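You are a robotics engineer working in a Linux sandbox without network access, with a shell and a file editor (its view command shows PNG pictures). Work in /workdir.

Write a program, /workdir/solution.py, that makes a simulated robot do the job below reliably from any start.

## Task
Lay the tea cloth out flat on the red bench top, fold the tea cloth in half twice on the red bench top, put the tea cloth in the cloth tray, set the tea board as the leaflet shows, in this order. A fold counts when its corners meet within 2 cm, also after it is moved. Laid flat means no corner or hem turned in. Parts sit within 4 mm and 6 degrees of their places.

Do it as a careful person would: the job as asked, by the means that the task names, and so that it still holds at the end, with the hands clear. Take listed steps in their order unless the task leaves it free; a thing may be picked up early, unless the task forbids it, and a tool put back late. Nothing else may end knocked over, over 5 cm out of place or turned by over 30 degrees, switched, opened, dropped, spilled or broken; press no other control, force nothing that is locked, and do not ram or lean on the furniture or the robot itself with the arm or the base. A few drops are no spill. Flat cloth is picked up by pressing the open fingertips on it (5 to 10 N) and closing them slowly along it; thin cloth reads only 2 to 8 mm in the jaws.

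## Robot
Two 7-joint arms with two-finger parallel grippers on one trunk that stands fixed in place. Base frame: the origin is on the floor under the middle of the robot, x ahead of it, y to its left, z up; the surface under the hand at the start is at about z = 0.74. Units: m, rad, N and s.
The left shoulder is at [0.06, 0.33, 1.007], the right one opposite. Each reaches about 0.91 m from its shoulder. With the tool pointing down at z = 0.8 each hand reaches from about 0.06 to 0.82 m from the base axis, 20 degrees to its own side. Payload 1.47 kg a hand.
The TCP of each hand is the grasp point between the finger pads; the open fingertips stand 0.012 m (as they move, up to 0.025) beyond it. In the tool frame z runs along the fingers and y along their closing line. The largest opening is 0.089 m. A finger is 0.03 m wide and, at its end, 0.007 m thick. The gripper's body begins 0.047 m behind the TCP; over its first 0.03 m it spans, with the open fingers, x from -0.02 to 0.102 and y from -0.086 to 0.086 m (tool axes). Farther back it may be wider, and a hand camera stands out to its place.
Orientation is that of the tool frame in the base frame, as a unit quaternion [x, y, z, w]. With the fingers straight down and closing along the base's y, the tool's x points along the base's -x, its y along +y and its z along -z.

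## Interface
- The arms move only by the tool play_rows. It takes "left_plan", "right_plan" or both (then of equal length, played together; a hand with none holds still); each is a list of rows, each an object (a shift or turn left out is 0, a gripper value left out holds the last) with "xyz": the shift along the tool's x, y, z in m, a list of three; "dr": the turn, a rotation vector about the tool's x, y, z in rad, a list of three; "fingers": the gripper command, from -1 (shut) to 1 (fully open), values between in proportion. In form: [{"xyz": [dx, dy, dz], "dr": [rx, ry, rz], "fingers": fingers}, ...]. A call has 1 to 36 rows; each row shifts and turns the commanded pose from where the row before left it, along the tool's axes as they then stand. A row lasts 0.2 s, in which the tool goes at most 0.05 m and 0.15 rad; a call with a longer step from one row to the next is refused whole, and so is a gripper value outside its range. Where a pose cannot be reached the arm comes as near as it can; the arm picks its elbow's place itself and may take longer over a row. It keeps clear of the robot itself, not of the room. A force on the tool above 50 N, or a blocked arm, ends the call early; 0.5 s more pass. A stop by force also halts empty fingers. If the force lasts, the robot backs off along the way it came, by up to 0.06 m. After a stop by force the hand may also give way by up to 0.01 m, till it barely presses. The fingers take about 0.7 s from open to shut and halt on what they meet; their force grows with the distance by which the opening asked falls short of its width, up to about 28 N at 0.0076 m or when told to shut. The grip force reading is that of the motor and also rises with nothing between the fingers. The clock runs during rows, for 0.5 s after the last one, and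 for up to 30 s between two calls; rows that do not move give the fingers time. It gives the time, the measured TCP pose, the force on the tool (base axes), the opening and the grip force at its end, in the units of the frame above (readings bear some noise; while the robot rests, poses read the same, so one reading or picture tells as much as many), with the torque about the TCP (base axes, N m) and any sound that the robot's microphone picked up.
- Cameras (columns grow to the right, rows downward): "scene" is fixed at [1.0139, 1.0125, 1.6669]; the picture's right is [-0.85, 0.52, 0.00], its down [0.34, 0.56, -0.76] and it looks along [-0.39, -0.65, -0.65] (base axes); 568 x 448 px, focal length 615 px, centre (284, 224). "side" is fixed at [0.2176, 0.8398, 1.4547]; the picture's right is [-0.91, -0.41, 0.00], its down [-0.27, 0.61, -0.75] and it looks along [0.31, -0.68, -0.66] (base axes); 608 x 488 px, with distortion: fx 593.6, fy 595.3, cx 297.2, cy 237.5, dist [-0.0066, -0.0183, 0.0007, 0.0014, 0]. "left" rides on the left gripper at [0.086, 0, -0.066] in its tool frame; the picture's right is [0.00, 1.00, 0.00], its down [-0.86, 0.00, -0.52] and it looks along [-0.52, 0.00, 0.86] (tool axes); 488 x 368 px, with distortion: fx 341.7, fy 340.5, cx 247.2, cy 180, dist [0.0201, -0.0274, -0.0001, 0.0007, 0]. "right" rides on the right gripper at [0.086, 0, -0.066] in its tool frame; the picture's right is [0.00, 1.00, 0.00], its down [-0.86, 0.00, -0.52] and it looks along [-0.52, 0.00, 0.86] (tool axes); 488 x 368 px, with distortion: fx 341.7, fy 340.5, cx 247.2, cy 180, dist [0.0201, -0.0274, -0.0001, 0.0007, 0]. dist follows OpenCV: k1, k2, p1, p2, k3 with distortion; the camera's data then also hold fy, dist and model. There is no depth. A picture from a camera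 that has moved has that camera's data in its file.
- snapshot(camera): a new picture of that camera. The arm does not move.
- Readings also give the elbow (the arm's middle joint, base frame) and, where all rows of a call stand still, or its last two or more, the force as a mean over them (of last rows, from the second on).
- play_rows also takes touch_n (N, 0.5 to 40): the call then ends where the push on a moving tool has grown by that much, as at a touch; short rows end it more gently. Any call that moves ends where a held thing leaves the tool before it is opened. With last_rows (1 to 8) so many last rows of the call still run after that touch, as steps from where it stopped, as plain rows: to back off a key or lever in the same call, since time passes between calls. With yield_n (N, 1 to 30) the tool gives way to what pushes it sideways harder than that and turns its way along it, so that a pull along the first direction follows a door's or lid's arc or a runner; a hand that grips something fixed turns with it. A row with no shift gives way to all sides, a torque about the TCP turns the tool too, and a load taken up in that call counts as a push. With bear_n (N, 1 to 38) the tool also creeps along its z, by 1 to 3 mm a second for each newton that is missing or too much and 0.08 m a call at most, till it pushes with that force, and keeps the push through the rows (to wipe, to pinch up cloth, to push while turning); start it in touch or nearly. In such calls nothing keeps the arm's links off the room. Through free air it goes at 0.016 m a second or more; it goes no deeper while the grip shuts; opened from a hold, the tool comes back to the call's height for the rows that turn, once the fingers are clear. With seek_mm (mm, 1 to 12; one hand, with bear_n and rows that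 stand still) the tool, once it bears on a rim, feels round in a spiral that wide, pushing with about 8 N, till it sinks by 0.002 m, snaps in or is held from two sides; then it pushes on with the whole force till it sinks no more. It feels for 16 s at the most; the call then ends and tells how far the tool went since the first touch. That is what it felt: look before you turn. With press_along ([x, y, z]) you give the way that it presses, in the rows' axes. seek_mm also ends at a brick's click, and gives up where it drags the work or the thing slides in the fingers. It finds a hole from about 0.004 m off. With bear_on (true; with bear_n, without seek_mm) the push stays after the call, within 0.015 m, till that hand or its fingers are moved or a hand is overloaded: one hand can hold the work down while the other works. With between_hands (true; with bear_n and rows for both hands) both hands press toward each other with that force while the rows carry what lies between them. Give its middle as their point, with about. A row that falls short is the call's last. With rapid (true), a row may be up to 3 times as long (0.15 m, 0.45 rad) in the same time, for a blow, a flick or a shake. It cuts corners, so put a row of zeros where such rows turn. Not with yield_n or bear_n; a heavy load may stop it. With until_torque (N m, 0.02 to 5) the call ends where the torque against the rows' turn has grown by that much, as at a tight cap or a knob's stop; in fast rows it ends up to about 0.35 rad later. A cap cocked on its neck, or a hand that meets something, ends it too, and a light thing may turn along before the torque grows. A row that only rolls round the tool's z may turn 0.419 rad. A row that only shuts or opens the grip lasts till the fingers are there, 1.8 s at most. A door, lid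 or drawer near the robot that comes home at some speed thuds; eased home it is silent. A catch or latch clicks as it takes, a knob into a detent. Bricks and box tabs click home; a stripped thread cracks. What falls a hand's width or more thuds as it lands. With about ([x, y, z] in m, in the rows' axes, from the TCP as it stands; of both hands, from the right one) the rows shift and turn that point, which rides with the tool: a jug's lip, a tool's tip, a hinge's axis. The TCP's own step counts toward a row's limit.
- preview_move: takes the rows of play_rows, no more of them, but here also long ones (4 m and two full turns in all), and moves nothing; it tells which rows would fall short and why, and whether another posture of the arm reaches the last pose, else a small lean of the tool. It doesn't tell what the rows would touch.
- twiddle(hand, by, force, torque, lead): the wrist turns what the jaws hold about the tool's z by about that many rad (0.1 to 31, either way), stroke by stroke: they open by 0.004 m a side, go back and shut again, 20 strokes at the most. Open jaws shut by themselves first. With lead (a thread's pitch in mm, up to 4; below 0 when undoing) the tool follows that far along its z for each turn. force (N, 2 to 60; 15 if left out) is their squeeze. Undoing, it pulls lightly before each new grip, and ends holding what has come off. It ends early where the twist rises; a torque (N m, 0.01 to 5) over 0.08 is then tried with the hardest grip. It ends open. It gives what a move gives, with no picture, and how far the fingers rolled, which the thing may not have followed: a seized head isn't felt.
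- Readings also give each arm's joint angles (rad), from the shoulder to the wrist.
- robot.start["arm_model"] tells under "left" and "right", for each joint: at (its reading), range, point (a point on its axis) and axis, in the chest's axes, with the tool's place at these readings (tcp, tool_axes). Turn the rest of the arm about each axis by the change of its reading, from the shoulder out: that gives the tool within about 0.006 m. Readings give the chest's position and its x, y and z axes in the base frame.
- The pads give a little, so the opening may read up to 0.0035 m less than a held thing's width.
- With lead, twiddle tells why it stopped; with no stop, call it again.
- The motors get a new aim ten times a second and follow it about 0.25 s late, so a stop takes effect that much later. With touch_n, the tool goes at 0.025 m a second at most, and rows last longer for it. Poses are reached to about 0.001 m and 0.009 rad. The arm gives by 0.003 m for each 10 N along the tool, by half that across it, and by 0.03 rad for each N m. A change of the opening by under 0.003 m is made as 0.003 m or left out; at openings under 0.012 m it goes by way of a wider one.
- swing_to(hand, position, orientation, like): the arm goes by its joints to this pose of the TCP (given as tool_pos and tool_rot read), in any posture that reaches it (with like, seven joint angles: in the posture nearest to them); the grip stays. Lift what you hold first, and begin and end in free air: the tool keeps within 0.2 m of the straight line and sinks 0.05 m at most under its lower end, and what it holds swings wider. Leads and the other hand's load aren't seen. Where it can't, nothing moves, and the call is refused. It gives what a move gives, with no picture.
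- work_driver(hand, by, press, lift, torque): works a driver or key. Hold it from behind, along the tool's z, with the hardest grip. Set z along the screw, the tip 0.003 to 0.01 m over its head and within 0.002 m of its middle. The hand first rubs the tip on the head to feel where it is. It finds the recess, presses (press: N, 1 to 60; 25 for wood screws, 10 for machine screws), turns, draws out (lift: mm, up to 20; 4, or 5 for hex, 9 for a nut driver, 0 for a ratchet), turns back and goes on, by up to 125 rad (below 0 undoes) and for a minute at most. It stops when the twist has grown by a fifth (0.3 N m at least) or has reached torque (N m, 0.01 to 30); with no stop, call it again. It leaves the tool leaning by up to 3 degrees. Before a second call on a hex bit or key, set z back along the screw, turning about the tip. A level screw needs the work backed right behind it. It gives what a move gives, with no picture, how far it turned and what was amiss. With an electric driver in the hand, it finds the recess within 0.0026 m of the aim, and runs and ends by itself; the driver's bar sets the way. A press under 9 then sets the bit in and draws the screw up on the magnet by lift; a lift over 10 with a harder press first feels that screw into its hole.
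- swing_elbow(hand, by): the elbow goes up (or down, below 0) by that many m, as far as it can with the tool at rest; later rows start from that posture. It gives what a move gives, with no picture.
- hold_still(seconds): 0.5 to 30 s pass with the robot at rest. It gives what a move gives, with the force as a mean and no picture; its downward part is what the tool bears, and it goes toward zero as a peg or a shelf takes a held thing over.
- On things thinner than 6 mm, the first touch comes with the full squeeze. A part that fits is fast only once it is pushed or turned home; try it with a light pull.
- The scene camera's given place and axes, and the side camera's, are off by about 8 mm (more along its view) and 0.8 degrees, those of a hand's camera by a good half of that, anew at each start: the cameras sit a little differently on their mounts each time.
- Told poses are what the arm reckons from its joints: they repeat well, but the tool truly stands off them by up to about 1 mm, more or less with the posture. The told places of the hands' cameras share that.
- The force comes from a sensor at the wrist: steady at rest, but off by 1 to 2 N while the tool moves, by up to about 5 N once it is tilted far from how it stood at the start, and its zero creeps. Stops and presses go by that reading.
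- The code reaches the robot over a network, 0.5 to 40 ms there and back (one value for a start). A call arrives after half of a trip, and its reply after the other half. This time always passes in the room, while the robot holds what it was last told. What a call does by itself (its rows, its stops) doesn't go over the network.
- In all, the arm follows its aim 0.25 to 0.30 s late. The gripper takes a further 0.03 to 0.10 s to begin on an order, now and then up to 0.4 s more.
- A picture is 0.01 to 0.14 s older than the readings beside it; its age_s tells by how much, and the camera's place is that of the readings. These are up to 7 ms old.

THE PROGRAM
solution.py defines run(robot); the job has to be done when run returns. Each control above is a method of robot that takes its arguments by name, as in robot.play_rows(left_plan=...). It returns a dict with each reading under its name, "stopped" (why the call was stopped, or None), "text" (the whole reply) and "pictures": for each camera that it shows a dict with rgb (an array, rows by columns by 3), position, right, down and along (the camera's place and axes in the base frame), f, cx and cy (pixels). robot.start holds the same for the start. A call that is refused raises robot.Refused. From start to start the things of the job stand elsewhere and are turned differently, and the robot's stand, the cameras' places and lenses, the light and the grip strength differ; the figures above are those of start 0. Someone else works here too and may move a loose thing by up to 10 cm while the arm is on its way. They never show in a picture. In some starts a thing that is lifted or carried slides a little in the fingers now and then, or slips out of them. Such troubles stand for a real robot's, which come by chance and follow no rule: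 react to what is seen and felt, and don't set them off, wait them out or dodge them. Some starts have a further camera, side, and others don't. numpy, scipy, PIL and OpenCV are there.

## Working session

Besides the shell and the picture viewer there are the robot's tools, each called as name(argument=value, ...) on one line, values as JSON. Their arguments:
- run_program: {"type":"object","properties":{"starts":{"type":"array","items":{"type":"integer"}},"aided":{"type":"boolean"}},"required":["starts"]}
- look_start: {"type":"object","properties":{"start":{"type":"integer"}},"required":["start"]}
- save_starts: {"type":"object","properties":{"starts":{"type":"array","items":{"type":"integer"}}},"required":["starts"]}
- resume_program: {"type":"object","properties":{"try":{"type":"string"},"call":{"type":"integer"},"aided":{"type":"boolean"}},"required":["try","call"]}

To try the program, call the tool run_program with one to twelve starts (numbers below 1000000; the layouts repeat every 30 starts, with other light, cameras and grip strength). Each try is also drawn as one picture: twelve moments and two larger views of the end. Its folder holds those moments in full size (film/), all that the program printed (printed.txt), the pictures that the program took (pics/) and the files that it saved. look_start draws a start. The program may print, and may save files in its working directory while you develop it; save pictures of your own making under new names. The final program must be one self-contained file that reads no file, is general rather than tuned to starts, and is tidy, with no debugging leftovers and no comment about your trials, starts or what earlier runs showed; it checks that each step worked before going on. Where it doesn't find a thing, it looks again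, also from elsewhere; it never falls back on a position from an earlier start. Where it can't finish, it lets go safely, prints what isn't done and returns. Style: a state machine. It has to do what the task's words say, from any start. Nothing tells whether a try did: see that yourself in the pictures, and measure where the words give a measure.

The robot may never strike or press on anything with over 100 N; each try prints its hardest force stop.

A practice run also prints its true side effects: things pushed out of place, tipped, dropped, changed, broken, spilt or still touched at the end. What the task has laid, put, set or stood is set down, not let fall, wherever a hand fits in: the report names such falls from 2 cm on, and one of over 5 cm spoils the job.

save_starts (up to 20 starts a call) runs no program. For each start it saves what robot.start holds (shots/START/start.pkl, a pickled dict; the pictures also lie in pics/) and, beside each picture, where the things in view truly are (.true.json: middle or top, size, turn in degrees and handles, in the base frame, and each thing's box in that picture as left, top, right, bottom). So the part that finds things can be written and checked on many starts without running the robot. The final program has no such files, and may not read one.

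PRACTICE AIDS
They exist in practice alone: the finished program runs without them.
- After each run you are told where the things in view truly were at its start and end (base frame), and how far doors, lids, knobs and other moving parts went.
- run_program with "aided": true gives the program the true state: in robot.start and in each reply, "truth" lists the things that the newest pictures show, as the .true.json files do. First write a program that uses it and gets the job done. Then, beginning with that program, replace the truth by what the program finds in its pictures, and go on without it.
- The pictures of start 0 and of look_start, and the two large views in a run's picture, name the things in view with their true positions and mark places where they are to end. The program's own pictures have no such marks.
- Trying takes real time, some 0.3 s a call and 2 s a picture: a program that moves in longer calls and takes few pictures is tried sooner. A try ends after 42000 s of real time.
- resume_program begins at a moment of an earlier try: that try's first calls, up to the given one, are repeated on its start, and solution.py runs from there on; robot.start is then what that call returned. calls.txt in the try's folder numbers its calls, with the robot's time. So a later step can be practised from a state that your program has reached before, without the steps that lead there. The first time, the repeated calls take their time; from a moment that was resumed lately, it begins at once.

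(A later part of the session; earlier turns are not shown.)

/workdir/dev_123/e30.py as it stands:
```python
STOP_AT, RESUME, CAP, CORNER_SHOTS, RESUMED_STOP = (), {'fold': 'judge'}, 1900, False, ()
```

```bash
cd /workdir; sed -n 282,515p dev/m_cloth.py
```

```text
    def holds(self, hand):
        return 0.0006 < self.arms.width(hand) < 0.012

    def let_go(self):
        """Lays down whatever hangs from the hands, and takes them away."""
        arms, zone = self.arms, self.bench.zone
        holders = [hand for hand in HANDS if self.holds(hand) and arms.tip(hand)[2] > BENCH_Z + 0.04]
        away = [hand for hand in HANDS if hand not in holders and norm(arms.pose(hand)[:3] - arms.rest[hand][:3]) > 0.03]
        for hand in away:
            arms.grip([hand], np.clip(arms.width(hand) + 0.02, 0.05, OPEN))
        for hand in sorted(away, key=lambda hand: -arms.pose(hand)[0]):
            arms.shift([hand], [0, 0, max(BENCH_Z + 0.16 - arms.pose(hand)[2], 0)], step=0.02, rapid=False)
            arms.park([hand])
        if holders:
            arms.move({hand: [tips_at(hand, zone + [far, SIDE[hand] * 0.1], high, arms.pose(hand)[3])
                              for far, high in ((0.05, 0.3), (0.02, 0.15), (-0.1, 0.03))] for hand in holders}, step=0.03, rapid=False)
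            arms.grip(holders, 0.05)
            arms.shift(holders, [0, 0, 0.05], step=0.02, rapid=False)
            self.retire(holders)

    def grip_yaw(self, hand, place, way, turn=None):
        """The yaw for jaws that close along a way; with a turn, they are to lay out the cloth afterwards."""
        ends = [] if turn is None else [self.bench.zone + [x, SIDE[hand] * 0.15] for x in (-0.15, 0.15)]
        changes = np.array([0] + [turn + easy_yaw(hand, place) - easy_yaw(hand, end) for end in ends])

        def cost(yaw):
            strain = abs(twist(hand, place, yaw) + changes).max()
            facing = heading(yaw + (turn or 0))
            distances, heights = self.bench.surroundings(place - 0.09 * heading(yaw))
            return (max(strain, 2.2) + 10 * max(strain - 2.8, 0) + max(facing[1] * SIDE[hand], 0) + 0.05 * facing[0]
                    + 100 * max(0.045 - distances[heights > 0.07].min(), 0))
        return min((angle_of(way) + PI / 2, angle_of(way) - PI / 2), key=cost)

    def strain(self, places, yaws, splayed=False):
        """How hard it is for both hands to work at these places at once."""
        gap = min(arm_gap({hand: tips_at(hand, places[hand], z, yaws[hand], splayed * splay(hand, across(heading(yaws[hand])))) for hand in HANDS})
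                  for z in (0, 0.12))
        return 10 * sum(max(reach(hand, places[hand]) - 0.66, 0) for hand in HANDS) + 100 * max(-0.003 - gap, 0)

    def pinch(self, grips, width, lead=1.0, lift=0.025, splayed=False):
        """Gathers a pleat. Each hand's grip is the place of its outer finger, the way to its inner
        finger and its yaw; with a lead of 1 the inner finger stays put, with 0 both move alike."""
        arms = self.arms
        ways = {}
        for hand, (place, inward, yaw) in grips.items():
            middle = place + inward * (width / 2 + 0.0035)
            lean = level_lean(hand, middle, yaw, splayed * splay(hand, inward))
            ways[hand] = [pose_at(hand, above(middle, z), yaw, lean, tip_length(width)) for z in (0.12, 0.035)]
        arms.move(ways, width=width)
        for hand in grips:
            arms.shift([hand], [0, 0, BENCH_Z - 0.008 - arms.tip(hand)[2]], step=0.005, touch_n=3)
        self.inward.update({hand: rotation(arms.pose(hand)).T @ np.r_[grips[hand][1], 0] for hand in grips})
        self.slide_jaws(grips, np.r_[np.arange(width, 0.0125, -0.006), 0], lead, 9)
        arms.shift(grips, [0, 0, lift], step=0.0125)
        dbg(st, arms, "held", grips)
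        if not all(self.holds(hand) for hand in grips):
            raise Trouble("the pinch holds no cloth")

    def slide_jaws(self, hands, widths, lead, force):
        plans = {hand: [{}, {}] + [{"fingers": finger_command(new), "xyz": (self.inward[hand] * lead * (old - new) / 2).tolist()}
                                   for old, new in zip(widths, widths[1:])] + [{}] for hand in hands}
        self.arms.play(plans, bear_n=force)

    def unpinch(self, hands, width=PLEAT, lead=1.0, floor=0.002):
        """Presses the pleats down and draws them out again."""
        arms = self.arms
        arms.move({hand: arms.pose(hand) + [0, 0, BENCH_Z + floor - arms.tip(hand)[2], 0, 0, 0] for hand in hands}, step=0.01)
        self.slide_jaws(hands, np.r_[0.003, np.arange(0.012, width + 0.008, 0.006)], lead, 6)
        arms.shift(hands, [0, 0, 0.04], step=0.02, rapid=False)

    def slip_off(self, hand, width, *then):
        """Opens a hand a little and draws it back along its fingers."""
        arms = self.arms
        arms.grip([hand], width)
        pose = arms.pose(hand)
        arms.move({hand: [pose - np.r_[0.033 * rotation(pose)[:, 2], 0, 0, 0], *then]}, step=0.02)


class Spreader(Cloth):
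    """Gets the cloth to lie flat."""

    def take_up(self, sight, bearing):
        """Takes the cloth by the top of a heap, or else by a pleat on one side, and lifts it. Returns the hand."""
        arms = self.arms
        top, place = (points[np.argmax(points @ heading(bearing))] for points in (sight.core, sight.inner))
        hand = "left" if reach("left", place) < max(reach("right", place), 0.62) else "right"
        way = across(unit(place - SHOULDER[hand][:2]))
        yaw = self.grip_yaw(hand, place, way)
        if sight.open_share() < 0.6 and sight.dent() > 0.02:
            arms.move({hand: [tips_at(hand, top, z, yaw) for z in (0.13, 0.075)]}, width=0.04)
            arms.move({hand: tips_at(hand, top, 0.02, yaw)}, step=0.005, touch_n=2)
            arms.grip([hand], 0)
            dbg(st, arms, "ridge", [hand])
            if not self.holds(hand):
                arms.grip([hand], 0.06)
        if not self.holds(hand):
            self.pinch({hand: (place - 0.025 * way, way, yaw)}, 0.043, 0)
        arms.move({hand: tips_at(hand, arms.tip(hand), 0.42, yaw)}, step=0.03)
        return hand

    def put_down(self, hand, place, spread):
        """Lets down what hangs from a hand, drawing it out by so much to either side of a place."""
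        spots = [(place + [0, SIDE[hand] * spread * share], high) for share, high in ((-0.7, 0.42), (-0.7, 0.32), (0.2, 0.15), (1, 0.03))]
        self.arms.move({hand: [tips_at(hand, spot, high, easy_yaw(hand, place)) for spot, high in spots]}, step=0.03)
        self.arms.grip([hand], 0.05)
        self.lift_off([hand])

    def stretch(self, most):
        arms = self.arms
        apart = arms.tip("left") - arms.tip("right")
        arms.move({hand: arms.pose(hand) + np.r_[SIDE[hand] * unit(apart) * (most - norm(apart)) / 2, 0, 0, 0] for hand in HANDS},
                  step=0.005, touch_n=1.5)
        dbg(log, "stretch", norm(apart), norm(arms.tip("left") - arms.tip("right")))
        return norm(arms.tip("left") - arms.tip("right"))

    def lay_pair(self, trail, press=True):
        """Lifts the hem that both hands hold, squares it to the robot and lays it down, trailing to +x or -x.
        Trailing to -x, the bench's edge scrapes out what is turned under."""
        arms, zone = self.arms, self.bench.zone
        apart = (arms.tip("left") - arms.tip("right"))[:2]
        middle = (arms.tip("left") + arms.tip("right"))[:2] / 2
        turn, most = wrap(PI / 2 - angle_of(apart)), norm(apart) + 0.03
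        yaws = {hand: arms.pose(hand)[3] for hand in HANDS}

        def both(centre, high, span, done, lean):
            line, homeward = heading(angle_of(apart) + done * turn), np.interp(centre[0], [0.15, 0.33], [0.8, 0]) * (high > 0.15)
            return {hand: tips_at(hand, centre + SIDE[hand] * line * span / 2, high, yaws[hand] + done * turn,
                                  splay(hand, line) - SIDE[hand] * lean * line - [homeward, 0]) for hand in HANDS}

        def follow(stages, step):
            arms.move({hand: [stage[hand] for stage in stages] for hand in HANDS}, step=step)

        def crowding(end):
            places = [end + [0, SIDE[hand] * (most + 0.06) / 2] for hand in HANDS]
            return max(0.025 - self.bench.surroundings(places)[0].min(), 0)

        x = max(zone[0] - trail * (CLOTH_SIDE / 2 - HEM_INSET), 0.28)
        end = min((np.array([x, zone[1] + shift]) for shift in (0, 0.02, -0.02, 0.04, -0.04, 0.06, -0.06)), key=crowding)
        room = self.bench.far - 0.03 - end[0] if trail > 0 else end[0] - 0.2
        track = lay_track(0.285, np.clip(room - 0.31, 0.01, 0.05))
        if trail < 0 and end[0] - self.bench.near < 0.42:
            track = scrape_track(end[0] - self.bench.near)
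        start, top = end + [trail * track[0][0], 0], track[0][1] + 0.02
        span = min(norm(apart) - 0.005, 0.29)
        lifted = middle + 0.6 * (zone - middle)
        follow([both(middle, 0.08, span, 0, 0.1), both(lifted, top, span, 0, 0.2)]
               + [both(lifted + done * (start - lifted), top, span, done, 0.2) for done in (0.25, 0.5, 0.75, 1)], 0.035)
        span = self.stretch(most) - 0.004
        follow([both(end + [trail * far, 0], high, span, 1, 0.2 * min(high / 0.1, 1)) for far, high in track[:-1]]
               + [both(end, 0.028, span, 1, 0)] + press * [both(end, 0.006, span - 0.03, 1, 0)], 0.03)

    def drag(self, ways, width):
        """Presses each hand on the cloth at the first of its poses, and takes it through the others."""
        arms = self.arms
        arms.move({hand: [way[0] + [0, 0, z, 0, 0, 0] for z in (0.14, 0.05)] for hand, way in ways.items()}, width=width)
        for hand in ways:
            arms.shift([hand], [0, 0, -0.063], step=0.005, touch_n=3)
        dbg(st, arms, "pressed", list(ways))
        if max(arms.tip(hand)[2] for hand in ways) > BENCH_Z + 0.025:
            raise Trouble("something hard lies under the cloth")
        arms.move({hand: way + np.array([0, 0, arms.pose(hand)[2] - way[0][2], 0, 0, 0]) for hand, way in ways.items()}, step=0.015, bear_n=5)
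        dbg(st, arms, "drawn", list(ways))
        self.lift_off(list(ways))

    def slide_way(self, sight, points, way, most):
        """The poses, by hand, for sliding the cloth by the foremost of some points as far as there is room, and how far that is."""
        offsets = points - sight.centre
        place = points[np.argmax(offsets @ way - 0.7 * abs(offsets @ across(way)))]
        runs = np.linspace(0, max(most, 0), int(abs(most) / 0.02) + 2)
        outlines = sight.edge[::8] + runs[:, None, None] * way
        room = np.minimum(self.bench.surroundings(outlines)[0].min(-1), self.bench.inset(outlines))
        free = (room > np.minimum(room[0] - 0.002, 0.008)).all(1)
        options = []
        for hand, turn in product(HANDS, (0, 0.8, -0.8, 1.5, -1.5)):
            places = place + runs[:, None] * way
            poses = np.array([tips_at(hand, at, 0.003, easy_yaw(hand, places.mean(0)) + turn) for at in places])
            gaps = self.bench.gaps(poses, 0.03)
            count = max(np.argmin(np.r_[free & (gaps > 0.007) & (abs(reach(hand, places) - 0.505) < 0.225), False]), 1)
            options.append((runs[count - 1] + min(gaps[:count].min(), 0.02) - 0.05 * abs(reach(hand, places).mean() - 0.47) - 0.003 * abs(turn),
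                            {hand: poses[:count]}, runs[count - 1]))
        return max(options, key=lambda option: option[0])[1:]

    def slide_heap(self, sight):
        """Slides the cloth as it lies to the work place. Returns whether the way was free."""
        by = self.bench.zone - sight.centre
        ways, run = self.slide_way(sight, sight.core, unit(by), norm(by))
        dbg(log, "slide", by, run)
        if run > 0.03:
            self.drag(ways, 0.03)
        return run > 0.03

    def shift_heap(self, sight):
        """Slides the cloth away from what stands by it, or else lifts it away."""
        bench = self.bench
        options = [(way, *self.slide_way(sight, sight.core, way, 0.16)) for way in FAN[::2]]
        _, ways, run = max(options, key=lambda option: 2 * option[2] - norm(sight.centre + option[2] * option[0] - bench.zone))
        dbg(log, "shift", run)
        if run > 0.07:
            self.drag(ways, 0.03)
            return
        places = bench.zone + np.mgrid[-0.1:0.11:0.02, -0.2:0.21:0.02].reshape(2, -1).T
        room = np.min([bench.surroundings(places)[0].min(-1), bench.inset(places), norm(places - sight.centre)], axis=0)
        self.put_down(self.take_up(sight, 0), places[np.argmax(room)], 0)

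    def tow(self, sight, tried):
        """Slides the cloth away from a blunt corner or a short side, so that what is turned under rolls out.
        It favours ways that were not tried lately, and returns the one it took, or None."""
        middle = sight.quad.mean(0)
        blunt = np.clip((sight.cuts - 0.006) / 0.012, 0, 1.5)
        short = np.clip((CLOTH_SIDE - norm(sight.middles - np.roll(sight.middles, 2, 0))) / 0.02, 0, 1.5)
        options = []
        for start, need in zip([*sight.quad, *sight.middles], [*blunt, *(short + 0.4 * (blunt + np.roll(blunt, 1)))]):
            way, off = unit(middle - start), sight.centre - self.bench.zone
            ways, run = self.slide_way(sight, sight.inner, way, np.sqrt(max(TOW_RANGE ** 2 - (off @ across(way)) ** 2, 0)) - off @ way)
            if run > 0.05:
                options.append(((need + 0.4) * min(run, 0.11) / (1 + 3 * sum(max(way @ old - 0.5, 0) * 2 for old in tried)), way, ways, run))
        if not options:
            return None
        _, way, ways, run = max(options, key=lambda option: option[0])
        dbg(log, "tow", way, run, list(ways), "blunt", blunt, "short", short)
        self.drag(ways, 0.03)
        return way

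    def draw_ways(self, left, right, body):
        """The cost and each hand's poses for drawing two spots apart and square to the robot, in the work place."""
        middle, turn = (left + right) / 2, wrap(PI / 2 - angle_of(left - right))
        end = self.bench.zone + [0.11 * np.sign(across(left - right) @ (body - middle)), 0]
        shares = np.linspace(0, 1, 7)
        spans = np.maximum(np.interp(shares, [0, 0.4, 1], [0, 0.24, 0.275]), norm(left - right))

        def way(hand, offset):
            poses = []
            for share, span in zip(shares, spans):
```

```bash
cd /workdir; cat dev/m_bench.py
```

```text
# A kind of part: the radius and height of its rim, its full height, the width at which it is gripped
# and the fingertips' height there, and its looks (size, green, blue, hollowness) with their leeway.
Kind = namedtuple("Kind", "name count radius rim height width grip looks leeway")
POT = Kind("pot", 1, 0.029, 0.062, 0.062, 0.058, 0.035, (1.02, 0.69, 0.0, 0.65), (0.03, 0.05, 0.05, 0.25))
STRAINER = Kind("strainer", 1, 0.029, 0.045, 0.045, 0.058, 0.037, (1.015, 0.49, 0.11, 0.13), (0.03, 0.04, 0.05, 0.15))
LID = Kind("lid", 1, 0.0255, 0.009, 0.03, 0.017, 0.019, (1.02, 0.65, 0.02, -0.09), (0.03, 0.04, 0.05, 0.08))
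CADDY = Kind("caddy", 1, 0.022, 0.064, 0.064, 0.044, 0.036, (0.98, 0.0, -0.3, -0.1), (0.03, 0.12, 0.1, 0.1))
CUP = Kind("cup", 4, 0.022, 0.038, 0.038, 0.044, 0.018, (1.035, 0.7, 0.0, 0.45), (0.03, 0.05, 0.05, 0.18))
KINDS = (POT, STRAINER, LID, CADDY, CUP)

BOARD_SIZE, BOARD_TOP = np.array([0.252, 0.148]), 0.022
TRAY_SIZE, TRAY_TOP = np.array([0.21, 0.21]), 0.022
LEAFLET_SIZE, LEAFLET_TOP = np.array([0.42, 0.193]), 0.27
RECESSES = np.array([  # x and y on the board, and radius
    [-0.048, 0.038, 0.0247], [0.048, 0.038, 0.0228],
    [-0.096, -0.038, 0.0137], [-0.032, -0.038, 0.0137], [0.032, -0.038, 0.0137], [0.096, -0.038, 0.0137]])
MAP = Grid([0.1, -0.9], [1.0, 1.1], 0.005)
FAN = np.array([heading(angle) for angle in np.arange(0, 2 * PI, PI / 16)])


class Part:
    """A part, its place, the level on which it stands, and how doubtful its sighting was."""

    def __init__(self, kind, at, base=0.0, doubt=0.0):
        self.kind, self.at, self.base, self.doubt = kind, at, base, doubt


class Box(namedtuple("Box", "centre yaw size")):
    """A rectangular thing on the bench."""

    def place(self, local):
        return self.centre + turned(local, self.yaw)

    def distance(self, points):
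        """How far points are outside it; below 0 within."""
        beyond = abs(turned(points - self.centre, -self.yaw)) - self.size / 2
        return norm(np.maximum(beyond, 0)) + np.minimum(beyond.max(-1), 0)


def find_box(layer, size, least):
    """The rectangle that best covers a marked patch of the map, or None."""
    half = int(norm(size) / 2 / MAP.cell) + 5
    cells = MAP.cell * np.moveaxis(np.mgrid[-half:half + 1, -half:half + 1], 0, -1)
    best, found = least, None
    for yaw in np.radians(np.arange(-135, 45 if size[0] != size[1] else -45, 2)):
        distance = Box(np.zeros(2), yaw, size).distance(cells)
        inside = np.clip(0.5 - distance / MAP.cell, 0, 1)
        around = (1 - inside) * (distance < 0.02)
        score = cv2.filter2D(layer.astype(np.float32), -1, inside / inside.sum() - 0.5 * around / around.sum())
        if score.max() > best:
            best, found = score.max(), Box(MAP.low + MAP.cell * np.array(np.unravel_index(score.argmax(), score.shape)), yaw, size)
    return found


def colour_maps(views):
    """For each cell of the map, how many views show it, show bare bench, the board's and the tray's wood."""
    maps = np.zeros((4,) + MAP.shape)
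    for view in views:
        green, blue, _ = np.moveaxis(view.tints(), -1, 0)
        yellow = green - blue
        bare = (abs(yellow) < 0.2) & (green > -0.2) & (green < 0.28)
        board = (yellow > 0.48) & (blue < -0.14) & (green > 0.24) & (green < 0.45)
        tray = (yellow > 0.22) & (yellow < 0.48) & (green > 0.08) & (green < 0.3)
        for layer, mask, height in zip(maps, (np.ones_like(bare), bare, board, tray), (0, 0, BOARD_TOP, 0.012)):
            image, shown = view.plan(MAP, BENCH_Z + height, mask.astype(np.float32))
            layer += image * shown
    return maps[0], maps[1], maps[2] / np.maximum(maps[0], 1), maps[3] / np.maximum(maps[0], 1)


def fit_circle(grid, image, shown, centre, radius, reaches):
    """Fits a circle to the places where an image falls off outward. Also returns the share that fits."""
    for far in reaches:
        offsets = np.linspace(-far, far, 25) * grid.cell
        ways = FAN[grid.sample(shown.astype(np.float32), centre + (radius + 3 * grid.cell) * FAN) > 0.99]
        if len(ways) < 12:
            return centre, radius, 0.0
        profiles = grid.sample(image, centre + (radius + offsets[:, None]) * ways[:, None])
        points = centre + (radius + falls(profiles, offsets))[:, None] * ways
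        fit = optimize.least_squares(lambda x: (norm(points - x[:2]) - x[2]) / grid.cell, np.r_[centre, radius],
                                     loss="cauchy", f_scale=0.4, x_scale=grid.cell)
        centre, radius = fit.x[:2], fit.x[2]
    return centre, radius, (abs(fit.fun) < 0.7).sum() / len(FAN)


def find_parts(view, base=0.0):
    """The parts that stand upright at a level in a picture, known by their rims."""
    level = BENCH_Z + base + 0.04
    depth = view.eye[2] - level
    corners = view.ground(np.array([[0, 0], [0, 1], [1, 0], [1, 1]]) * view.rgb.shape[1::-1], level)[:, :2]
    grid = Grid(np.maximum(corners.min(0), view.eye[:2] - 1.3 * depth), np.minimum(corners.max(0), view.eye[:2] + 1.3 * depth),
                max(depth / view.K[0, 0], 0.0008))
    image, shown = view.plan(grid, level, view.tints())
    green, blue, light = np.moveaxis(image, -1, 0)
    pale = light + (green - blue) / 3 - blue
    edge = pale if base == 0 else abs(green + blue) + 0.6 * pale if base < 0.06 else 2 * (green - blue) + 0.3 * light
    glare = (view.plan(grid, level)[0][..., 0] > 245).astype(np.float32)
    slope = np.array(np.gradient(cv2.GaussianBlur(edge, (0, 0), 1.0))) * ndimage.binary_erosion(shown, iterations=3)
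    slope = (slope / (np.hypot(*slope) + 0.03)).astype(np.float32)
    radii = np.array([kind.radius * depth / (depth + 0.04 - kind.rim) for kind in KINDS])
    guesses = np.outer(radii, 1.02 + np.array([-0.006, 0, 0.006]) / depth).ravel()
    scores = []
    for radius in guesses / grid.cell:
        steps = np.mgrid[-int(radius) - 4:int(radius) + 5, -int(radius) - 4:int(radius) + 5]
        ring = np.exp(-(np.hypot(*steps) - radius) ** 2 / 2)
        scores.append(-sum(cv2.filter2D(slope[k], -1, ring * steps[k] / radius / ring.sum()) for k in (0, 1)))
    best = np.max(scores, axis=0)
    parts = []
    for cell in np.argwhere((best == ndimage.maximum_filter(best, int(2 * radii.min() / grid.cell))) & (best > 0.33)):
        guess = guesses[np.argmax([score[tuple(cell)] for score in scores])]
        centre, radius, share = fit_circle(grid, edge, shown, grid.low + grid.cell * cell, guess, (3.5, 2.5))

        def band(layer, inner, outer):
            return np.median(grid.sample(layer, centre + radius * np.linspace(inner, outer, 4)[:, None, None] * FAN))

        looks = band(green, 0.6, 0.9), band(blue, 0.6, 0.9), band(pale, 0.88, 0.95) - band(pale, 0.6, 0.75)
        if band(glare, 0, 0.9) > 0.5 and base < 0.06 and abs(radius / radii[KINDS.index(CADDY)] - 1) < 0.05:
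            looks = CADDY.looks[1:]
        odds = [norm((np.r_[radius / size, looks] - kind.looks) / kind.leeway) for kind, size in zip(KINDS, radii)]
        if share > 0.6 and min(odds) < 4.5:
            kind = KINDS[np.argmin(odds)]
            at = view.ground(view.project(np.r_[centre, level]), BENCH_Z + base + kind.rim)[:2]
            parts.append(Part(kind, at, base, min(odds) + 8 * (1 - share) + 2 * norm(at - view.eye[:2]) / depth))
    return parts


def board_edges():
    """Points along the edges of the board, and the way outward at each."""
    normals = np.repeat([[1, 0], [-1, 0], [0, 1], [0, -1]], 20, axis=0)
    along = np.tile(np.linspace(-0.9, 0.9, 20), 4)[:, None] * abs(normals[:, ::-1])
    return (normals + along) * BOARD_SIZE / 2, normals


def fit_board(views, board, mount, calibrate):
    """Fits the board to its edges in pictures from above; to calibrate, also the camera's seat on its mount."""
    points, normals = board_edges()
    level = BENCH_Z + BOARD_TOP
    spread = np.r_[0.004, 0.004, 0.008, 0.008, 0.008, 0.008] * calibrate
    state = np.r_[np.zeros(6), board.centre, board.yaw, 0]
    for far in (0.018, 0.006, 0.004):
        offsets, found = np.linspace(-far, far, 41), []
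        for view in views:
            view.seat(mount + state[:6] * spread)
            lines = state[6:8] + turned(points[:, None] + offsets[:, None] * normals[:, None], state[8])
            pixels = view.project(np.dstack([lines, np.full(lines.shape[:2], level)])).astype(np.float32)
            image = cv2.GaussianBlur(view.rgb[..., 1].astype(np.float32), (0, 0), 0.7)
            shown = cv2.remap(view.clear, pixels, None, cv2.INTER_NEAREST).all(1)
            edges = points + falls(cv2.remap(image, pixels, None, cv2.INTER_CUBIC), offsets)[:, None] * normals
            found.append((view, view.project(np.c_[state[6:8] + turned(edges, state[8]), np.full(len(edges), level)]), shown))

        def misfit(x):
            return np.concatenate([
                (((turned(view.seat(mount + x[:6] * spread).ground(pixels, level)[:, :2] - x[6:8], -x[8]) - points) * normals).sum(1)
                 - x[9])[shown] for view, pixels, shown in found])

        state = optimize.least_squares(lambda x: np.r_[misfit(x) / 0.0004, x[:6], x[9] / 0.0005], state, loss="cauchy",
                                       x_scale=np.r_[np.ones(6), 0.003, 0.003, 0.01, 0.001]).x
    if (abs(misfit(state)) < 0.0008).sum() < 40 * len(views):
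        raise Trouble("the board's edges are not where they were expected")
    return Box(state[6:8], state[8], BOARD_SIZE), mount + state[:6] * spread


def recess_darkness(view, board):
    """How much darker the picture is within the recesses than around them."""
    rings = board.place(RECESSES[:, None, None, :2] + (RECESSES[:, 2, None] + [-0.003, 0.004])[..., None, None] * FAN)
    light = lookup(view.tints()[..., 2], view.project(np.concatenate([rings, np.full(rings.shape[:-1] + (1,), BENCH_Z + BOARD_TOP)], -1)))
    return np.median(light[:, 1] - light[:, 0], axis=1)


class Bench:
    """What is known of the bench top and the things on it."""

    def __init__(self, arms):
        self.arms = arms
        self.board = self.tray = self.leaflet = self.zone = self.heap = None
        self.loose, self.seated = [], {}
        self.surveys = 0

    def survey(self):
        """Looks over the whole bench with both hands' cameras; if parts are missing, once more from other places."""
        arms, views = self.arms, []
        for _ in range(2):
            aside = np.array([(0, 0), (0.05, 0.07), (-0.02, 0.12)][self.surveys % 3])
            self.surveys += 1
            for ys, xs in (((0.32, -0.3), (0.36, 0.53, 0.7)), ((0.64, 0.02), (0.7, 0.53, 0.36))):
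                for x in xs:
                    arms.move({hand: view_pose(above(aside + [x, y], 0), 0.5, PI, hand=hand) for hand, y in zip(HANDS, ys)}, width=OPEN)
                    views += [arms.view(hand) for hand in HANDS]
            if self.outline(views)[1][0] < -0.58:
                for x in (0.38, 0.66):
                    arms.move({"right": view_pose(above([x, -0.56], 0), 0.5, PI, hand="right")})
                    views.append(arms.view("right"))
            self.read(views)
            arms.rest["right"] = pose_at("right", [0.49, max(self.ends[0] - 0.04, -0.55), 1.08], PI)
            arms.park(HANDS)
            dbg(log, "survey", len(self.loose), len(self.seated))
            if len(self.loose) + len(self.seated) >= len(SEATS):
                return

    def outline(self, views):
        """The bench's near edge, and its ends."""
        bare = largest(ndimage.binary_opening(colour_maps(views)[1] > 0.6, iterations=2))
        rows, columns = np.flatnonzero(bare.sum(1) > 60), np.flatnonzero(bare.sum(0) > 25)
        if not len(rows) or not len(columns):
            raise Trouble("the bench is not in view")
        return MAP.low[0] + MAP.cell * rows[0], MAP.low[1] + MAP.cell * columns[[0, -1]]

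    def read(self, views):
        cells = MAP.points()
        seen, bare, board, tray = colour_maps(views)
        self.near, self.ends = self.outline(views)
        self.top = (cells[..., 0] >= self.near) & (cells[..., 1] >= self.ends[0]) & (cells[..., 1] <= self.ends[1])
        taken = self.top & (bare < 0.6)
        found = find_box(board * self.top, BOARD_SIZE, 0.25), find_box(tray * self.top, TRAY_SIZE, 0.25) or self.tray
        if None in found:
            raise Trouble("the board or the tray is not in view")
        self.take_board(found[0])
        self.tray = found[1]
        taken &= (self.board.distance(cells) > 0.012) & (self.tray.distance(cells) > 0.012)
        self.leaflet = find_box(taken * np.where(seen > 0, 1.0, 0.5), LEAFLET_SIZE, 0.35) or Box(np.array([2.0, 0]), 0, LEAFLET_SIZE)
        taken &= self.leaflet.distance(cells) > 0.012
        self.loose = []
        for part in sorted((part for view in views for part in find_parts(view)), key=lambda part: part.doubt):
            if (part.doubt < 7 and self.near - 0.02 < part.at[0] < 0.87
                    and self.leaflet.distance(part.at) > 0 and self.board.distance(part.at) > 0
                    and all(norm(part.at - other.at) > 0.035 for other in self.loose)
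                    and sum(other.kind is part.kind for other in self.loose) < part.kind.count):
                self.loose.append(part)
                taken &= norm(cells - part.at) > part.kind.radius + 0.008
        self.clutter = ndimage.binary_opening(taken & (seen > 0), iterations=2)
        self.heap = largest(self.clutter & (cells[..., 0] < 0.86))

    def heap_middle(self):
        """The middle of the largest thing that is none of those known, or None."""
        return MAP.points()[self.heap].mean(0) if self.heap.sum() * MAP.cell ** 2 > 0.004 else None

    def open_cells(self, grid, parts=True):
        """The cells of the bench top on which nothing known stands."""
        cells = grid.points()
        free = self.inset(cells) > 0.004
        for box in (self.board, self.tray, self.leaflet):
            free &= box.distance(cells) > 0.008
        for part in self.loose if parts else ():
            free &= norm(cells - part.at) > part.kind.radius + 0.012
        return free

    def choose_zone(self):
        """Picks the work place for the cloth, and the place of its first fold."""
        cells, free = MAP.points(), self.open_cells(MAP, False)
        costs = 8 * np.maximum(0.2 - MAP.cell * ndimage.distance_transform_cdt(free, "chessboard"), 0)
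        costs += 3 * np.maximum(0.24 - self.leaflet.distance(cells), 0) + norm((cells - [0.48, 0]) * [0.6, 1])
        costs += 3 * np.maximum(cells[..., 1] - 0.08, 0)
        for hand in HANDS:
            costs += 4 * np.maximum(reach(hand, cells + [0.15, SIDE[hand] * 0.06]) - 0.71, 0)
        for part in self.loose:
            costs += 0.03 * (abs(cells - part.at).max(-1) < 0.25)
        self.zone = cells[np.unravel_index(np.argmin(costs), costs.shape)]
        ahead = ~free & (abs(cells[..., 1] - self.zone[1]) < 0.16) & (cells[..., 0] > self.zone[0])
        self.far = cells[ahead][:, 0].min(initial=1.0)
        self.fold = np.array([max(self.near + 0.16, min(self.far - 0.2, 0.47)), self.zone[1]])
        self.track = self.tow_track(self.fold + [-0.129, 0.074], 0, 1)

    def off_zone(self, points):
        """How far points are from where the cloth and the hands need room till it is folded."""
        heap = self.zone if self.heap_middle() is None else self.heap_middle()
        boxes = (Box(self.zone, 0, np.array([0.49, 0.53])), Box(self.fold - [0.035, 0.25], 0, np.array([0.24, 0.2])),
                 Box((heap + self.zone) / 2, angle_of(heap - self.zone), np.array([norm(heap - self.zone), 0.28])))
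        return np.min([box.distance(points) for box in boxes], axis=0)

    def hindrance(self, points, folded, margin=0.0):
        """How much parts at these points are in the way: greatly if of the next step, a little if of another one."""
        now, later = (self.off_zone(points), self.off_track(points))[::-1 if folded else 1]
        return np.where(now < margin, 2 + 30 * (margin - now), later < margin)

    def off_track(self, points):
        """How far parts at these points are from the way of the folded cloth to the tray."""
        places, yaws = self.track
        middles = np.vstack([places + far * np.c_[np.cos(yaws), np.sin(yaws)] for far in (0.04, 0.11)])
        return spatial.KDTree(middles[self.tray.distance(middles) > -0.02]).query(points)[0] - 0.135

    def tow_track(self, tail, yaw, heed):
        """A smooth way along which the folded cloth can be drawn into the tray: places of its trailing edge, and headings.
        The more heed it takes of the parts, the further it goes round them."""
        share = np.linspace(0, 1, 36)[:, None]
        weights = np.hstack([(1 - share) ** 3, 3 * share * (1 - share) ** 2, 3 * share ** 2 * (1 - share), share ** 3])
        outline = np.array([(x, y) for x in (0, 0.05, 0.1, 0.15) for y in (-0.075, 0, 0.075)])
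        options = []
        for side, askew, first, last in product(range(4), (-0.12, 0, 0.12), *[(0.04, 0.07, 0.1, 0.14, 0.2, 0.28, 0.38)] * 2):
            inward = heading(self.tray.yaw + side * PI / 2 + askew)
            end = self.tray.centre - (0.063 - 0.05 * abs(askew)) * inward
            places = weights @ np.array([tail, tail + first * heading(yaw), end - last * inward, end])
            steps = places[2:] - places[:-2]
            yaws = np.unwrap(np.r_[yaw, np.arctan2(steps[:, 1], steps[:, 0]), angle_of(inward)])
            ways = np.c_[np.cos(yaws), np.sin(yaws)]
            cloth = places[:, None] + outline[:, :1] * ways[:, None] + outline[:, 1:] * ways[:, None, ::-1] * [-1, 1]
            lengths, bends = norm(np.diff(places, axis=0)), abs(np.diff(yaws))
            options.append((lengths.sum() + 0.1 * bends.sum() + 2 * np.maximum(bends - lengths / 0.11, 0).sum() + 1.5 * abs(askew)
                            + 0.5 * (yaws[np.argmax(self.tray.distance(cloth).min(1) < 0)] - yaws[-1] + askew) ** 2
                            + 30 * max(0.012 - self.board.distance(cloth).min(), 0) + 80 * max(0.03 - self.leaflet.distance(cloth).min(), 0)
                            + 30 * max(-self.inset(cloth).min() - 0.01, 0) + heed * sum(max(0.055 - norm(cloth - part.at).min(), 0) for part in self.loose)
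                            + 8 * max(abs(reach("left", places + 0.11 * ways) - 0.5).max() - 0.22, 0), places, yaws))
        return min(options, key=lambda option: option[0])[1:]

    def find_tray(self):
        self.arms.move({"left": view_pose(above(self.tray.centre - [0.03, 0], 0), 0.45, PI, hand="left")}, width=OPEN)
        tray = find_box(colour_maps([self.arms.view("left")])[3] * self.top, TRAY_SIZE, 0.25)
        if tray is None:
            raise Trouble("the tray is not where it was")
        self.tray = tray

    def surroundings(self, points, skip=()):
        """The level distance from points to each thing on the bench, and the things' heights."""
        parts = [part for part in self.loose + list(self.seated.values()) if part not in skip]
        discs = [[*part.at, part.kind.radius, part.base + part.kind.rim + 0.008 * (part.kind is LID)] for part in parts]
        discs += [[*part.at, LID.width / 2, part.base + LID.height] for part in parts if part.kind is LID]
        discs += [[*cell, 0.014, 0.06 if cell[0] < 0.85 else 0.15] for cell in MAP.points()[::4, ::4][self.clutter[::4, ::4]]]
        discs = np.array(discs + [[2, 0, 0, 0]])
        points = np.asarray(points)[..., :2]
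        boxes = [(self.board, BOARD_TOP), (self.tray, TRAY_TOP)] + [
            (self.leaflet._replace(size=LEAFLET_SIZE * [1, 1 - low]), LEAFLET_TOP * (low + 0.25)) for low in (0, 0.25, 0.5, 0.75)]
        distances = np.concatenate([norm(points[..., None, :] - discs[:, :2]) - discs[:, 2],
                                    np.stack([box.distance(points) for box, _ in boxes], -1)], -1)
        return distances, np.r_[discs[:, 3], [height for _, height in boxes]]

    def gaps(self, poses, width, skip=()):
        """The room that a hand has at each pose."""
        shape = hand_shape(width)
        centres = placed(poses, shape)
        distances, heights = self.surroundings(centres, skip)
        return (np.hypot(np.maximum(distances, 0), np.maximum(centres[..., 2:] - BENCH_Z - heights, 0)).min(-1) - shape[:, 3]).min(-1)

    def inset(self, points):
        """How far points are within the edges of the bench top."""
        return np.minimum(points[..., 0] - self.near, np.minimum(points[..., 1] - self.ends[0], self.ends[1] - points[..., 1]))

    def take_board(self, box):
        """Keeps a newly seen place of the board, the same way round as before."""
        flip = self.board is not None and np.cos(box.yaw - self.board.yaw) < 0
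        self.board = box._replace(yaw=wrap(box.yaw + PI * flip))
        for seat, part in self.seated.items():
            part.at = self.place_of(seat)

    def place_of(self, seat):
        return self.board.place(RECESSES[seat.recess, :2])

    def board_pose(self, height, turn=0.0, tilt=0.28):
        """A pose with the left camera over the board, so that it sees none of its sides."""
        yaw = easy_yaw("left", self.board.centre) + turn
        pose = np.r_[0, 0, 0, yaw, -tilt * heading(yaw)]
        pose[:3] = above(self.board.centre - 0.05 * heading(yaw), BOARD_TOP + height) - rotation(pose) @ CAMERA_AT
        return pose

    def calibrate(self):
        """Finds how the left camera sits on its mount, and which way round the board lies."""
        arms, views = self.arms, []
        for height, turn, tilt in ((0.4, 0, 0.3), (0.4, 1.5, 0.4), (0.22, 1.5, 0.2), (0.22, 0, 0.2), (0.22, -1.5, 0.2), (0.4, -1.5, 0.4)):
            arms.move({"left": self.board_pose(height, turn, tilt)}, width=OPEN)
            views.append(arms.view("left"))
        arms.park(["left"])
        board, arms.mounts["left"] = fit_board(views, self.board, np.zeros(6), True)
        self.board = max((board, board._replace(yaw=wrap(board.yaw + PI))), key=lambda box: recess_darkness(views[0], box).sum())
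```

```bash
cd /workdir; cat dev/m_arm.py; cat dev/e30.py dev/e42.py dev/e44.py; cat dev/final.py
```

```text
HOME = {"left": np.array([0.44, 0.45, 1.1, PI, 0, 0]), "right": np.array([0.5, -0.27, 1.1, PI, 0, 0])}


class Arms:
    """Moves both arms through lists of poses and keeps the last readings."""

    def __init__(self, robot):
        self.robot = robot
        self.last = robot.start
        self.mounts = {hand: np.zeros(6) for hand in HANDS}
        self.rest = {"left": pose_at("left", [0.42, 0.58, 1.08], PI), "right": pose_at("right", [0.5, -0.35, 1.08], PI)}

    def pose(self, hand):
        yaw, lean = attitude(Rot.from_quat(self.last[hand + "_tool_rot"]).as_matrix())
        return np.r_[self.last[hand + "_tool_pos"], yaw, lean]

    def width(self, hand):
        return self.last[hand + "_width"]

    def tip(self, hand):
        pose = self.pose(hand)
        return pose[:3] + tip_length(self.width(hand)) * rotation(pose)[:, 2]

    def call(self, control, **arguments):
        try:
            self.last = control(**arguments)
        except self.robot.Refused as refusal:
            raise Trouble("a call was refused: %s" % refusal) from None
        return self.last["stopped"]

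    def play(self, plans, **options):
        return self.call(self.robot.play_rows, **{hand + "_plan": rows for hand, rows in plans.items()}, **options)

    def rows(self, ways, step, turn):
        """Cuts ways into rows. Close to the bench, a hand sinks slowly, so that it meets nothing hard at speed."""
        tracks = {}
        for hand, way in ways.items():
            track = np.vstack([self.pose(hand), way])
            track[:, 3] = [easy_yaw(hand, p) + twist(hand, p, p[3]) for p in track]
            tracks[hand] = track
        stages = np.array(list(tracks.values()))
        legs = np.diff(stages, axis=1)
        sinks = -legs[..., 2] * (stages[:, 1:, 2] < BENCH_Z + 0.07)
        counts = np.ceil(np.max([norm(legs[..., :3]) / step, norm(legs[..., 3:]) / turn, sinks / 0.01], axis=(0, 1)) + 1e-6).astype(int)
        plans = {}
        for hand, track in tracks.items():
            poses = np.vstack([track[:1]] + [np.linspace(track[i], track[i + 1], n + 1)[1:] for i, n in enumerate(counts)])
            turns = [rotation(p) for p in poses]
            plans[hand] = [{"xyz": (turns[i].T @ (poses[i + 1, :3] - poses[i, :3])).tolist(),
                            "dr": Rot.from_matrix(turns[i].T @ turns[i + 1]).as_rotvec().tolist()}
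                           for i in range(len(poses) - 1)]
        return plans

    def move(self, ways, step=0.045, turn=0.13, width=None, **options):
        """Takes each hand through its poses. Returns why it stopped if options allow a stop."""
        ways = {hand: np.array([pose_at(hand, p[:3], p[3], p[4:]) for p in np.atleast_2d(way)]) for hand, way in ways.items()}
        if step <= 0.005:
            self.wait(0.5)
        plans = self.rows(ways, step, turn)
        if width is not None:
            for rows in plans.values():
                rows[0]["fingers"] = finger_command(width)
        for first in range(0, len(next(iter(plans.values()))), 36):
            stopped = self.play({hand: rows[first:first + 36] for hand, rows in plans.items()}, **options)
            if stopped and options:
                return stopped
            if stopped:
                raise Trouble("a move was stopped: " + str(stopped))
        for hand, way in ways.items():
            if norm(self.pose(hand)[:3] - way[-1, :3]) > (0.04 if "bear_n" in options else 0.015):
                dbg(log, "SHORT", hand, way[-1], self.pose(hand), self.last[hand + "_joint angles"])
                raise Trouble("the %s hand fell short" % hand)
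        return None

    def shift(self, hands, by, **options):
        return self.move({hand: self.pose(hand) + np.r_[by, 0, 0, 0] for hand in hands}, **options)

    def nudge(self, steps, **options):
        """Shifts each hand by its steps from where it was last told to be, as while it presses on something."""
        return self.play({hand: [{"xyz": (rotation(self.pose(hand)).T @ step).tolist()} for step in own]
                          for hand, own in steps.items()}, **options)

    def grip(self, hands, width):
        self.play({hand: [{"fingers": finger_command(width)}] for hand in hands})

    def wait(self, seconds):
        self.call(self.robot.hold_still, seconds=seconds)

    def swing(self, hand, pose):
        """Goes to a pose by the joints, into the posture with the elbow up and the wrist untwisted."""
        bearing = easy_yaw(hand, pose) - PI
        like = [-SIDE[hand] * bearing, -0.3, 0, 2.0, 0, 1.4, 0]
        self.call(self.robot.swing_to, hand=hand, position=pose[:3].tolist(), like=like,
                  orientation=Rot.from_matrix(rotation(pose)).as_quat().tolist())

    def askew(self, hand):
        """Whether an elbow has wandered aside."""
        return abs(self.last[hand + "_joint angles"][2]) > 0.5 or self.last[hand + "_elbow"][2] < SHOULDER[hand][2] + 0.2

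    def halfway(self, hand):
        """A pose on the way to the place of rest that keeps the wrist away from the shoulder."""
        pose = self.pose(hand)
        middle = (pose + self.rest[hand]) / 2
        middle[:2] += unit(middle[:2] - SHOULDER[hand][:2]) * max(0.44 - reach(hand, middle), 0)
        middle[3] = easy_yaw(hand, middle) + (twist(hand, pose, pose[3]) + twist(hand, self.rest[hand], PI)) / 2
        return middle

    def park(self, hands):
        """Takes hands that are in free air to their places of rest, and brings back their elbows.
        The right elbow comes back first, as a wall may stand on its side."""
        ways = {hand: [self.halfway(hand), self.rest[hand]] for hand in hands
                if norm(self.pose(hand)[:3] - self.rest[hand][:3]) > 0.01 and not (hand == "right" and self.askew(hand))}
        if ways:
            self.move(ways)
        for hand in filter(self.askew, hands):
            dbg(log, "straighten", hand, np.array(self.last[hand + "_joint angles"][:3]), self.pose(hand)[:3])
            if hand == "right" and arm_gap({hand: HOME[hand], "left": self.pose("left")}) > 0.1:
                self.swing(hand, HOME[hand])
                self.move({hand: self.rest[hand]})
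            else:
                self.swing(hand, self.rest[hand])

    def untangle(self):
        """Frees arms that have run into each other or to the end of a joint."""
        for hand in 2 * HANDS:
            with suppress(Trouble):
                self.shift([hand], [0, 0, 0.05], step=0.02, rapid=False)
            with suppress(Trouble):
                self.shift([hand], 0.1 * unit(HOME[hand][:3] - self.pose(hand)[:3]), step=0.02, rapid=False)
        for hand in 2 * HANDS:
            with suppress(Trouble):
                self.swing(hand, HOME[hand])

    def view(self, hand, settle=0.5):
        self.wait(settle)
        self.shot = self.robot.snapshot(camera=hand)
        view = View(self.shot["pictures"][hand], self.width(hand), self.mounts[hand])
        view.hide(*arm_balls(OTHER[hand], self.pose(OTHER[hand]), np.array(self.last[OTHER[hand] + "_elbow"])))
        return view
STOP_AT, RESUME, CAP, CORNER_SHOTS, RESUMED_STOP = (), {'fold': 'judge'}, 2500, False, ()
STOP_AT, RESUME, CAP, CORNER_SHOTS, RESUMED_STOP, STOP_DONE = (), {'fold': 'judge'}, 1000, False, ('take_up',), 3
STOP_AT, RESUME, CAP, CORNER_SHOTS, RESUMED_STOP, STOP_DONE = (), {'fold': 'judge'}, 750, False, (), 3
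"""builds the clean solution.py"""
import re, subprocess
parts = [open('/workdir/dev/%s.py' % n).read().strip('\n') for n in 'm_geo m_arm m_view m_bench m_parts m_cloth m_job'.split()]
src = open('/workdir/dev/top.py').read() + '\n\n\n'.join(parts) + '\n\n\ndef run(robot):\n    Job(robot).work()\n'
src = '\n'.join(l for l in src.split('\n') if not re.match(r'\s*(\w+ = )?dbg\(', l))
src = src.replace('self.shot = self.robot.snapshot(camera=hand)\n        view = View(self.shot["pictures"][hand],', 'picture = self.robot.snapshot(camera=hand)["pictures"][hand]\n        view = View(picture,')
assert 'dbg' not in src and 'log(' not in src.replace('np.log(', '') and '.shot' not in src
compile(src, 'solution.py', 'exec')
open('/workdir/solution.py', 'w').write(src)
subprocess.run(['python3', '/workdir/dev/names.py'])
print(len(src.split('\n')), 'lines')
```

```bash
cd /workdir; ls runs | tail -20; grep -n -i "trouble\|^zone\|zone \[" runs/124_start393/log.txt | cut -c1-260 | head -20; echo; grep -n "notch\|> judge_tray\|> stow\|> fold" runs/124_start397/log.txt | cut -c1-200
```

```text
123_start353
123_start361
123_start365
123_start367
123_start371
124_start374
124_start377
124_start378
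124_start384
124_start385
124_start386
124_start387
124_start388
124_start389
124_start390
124_start393
124_start397
125_start374
126_start374
127_start374
5:zone [ .475 -.2  ] near .275 far 1.0 parts 8
36:TROUBLE the hand met something over the cup [.42  .581 1.08 ] [ .511 -.117  .859] call 166
218:TROUBLE a move was stopped: stopped in row 26 (right hand): the arm was blocked (hand on something outside); the commanded pose is now the measured one [ .459 -.254  .785] [ .429 -.407  .858] call 616
348:TROUBLE a move was stopped: stopped in row 27 (right hand): the arm was blocked; the commanded pose is now the measured one [ .461 -.248  .784] [ .429 -.402  .856] call 936
388:TROUBLE a move was stopped: stopped in row 28 (right hand): the arm was blocked (hand on something outside); the commanded pose is now the measured one [ .458 -.25   .784] [ .424 -.398  .856] call 1062

104:> fold call 380 t 735.2 wall 857
124:notch .012
125:> stow call 430 t 827.3 wall 1127
145:> stow call 510 t 955.0 wall 1219
151:> judge_tray call 527 t 998.5 wall 1367
155:notch .021
163:> judge_tray call 583 t 1067.3 wall 1421
166:notch .015
428:> fold call 1160 t 2430.8 wall 3815
448:notch .008
449:> stow call 1210 t 2524.1 wall 4074
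```

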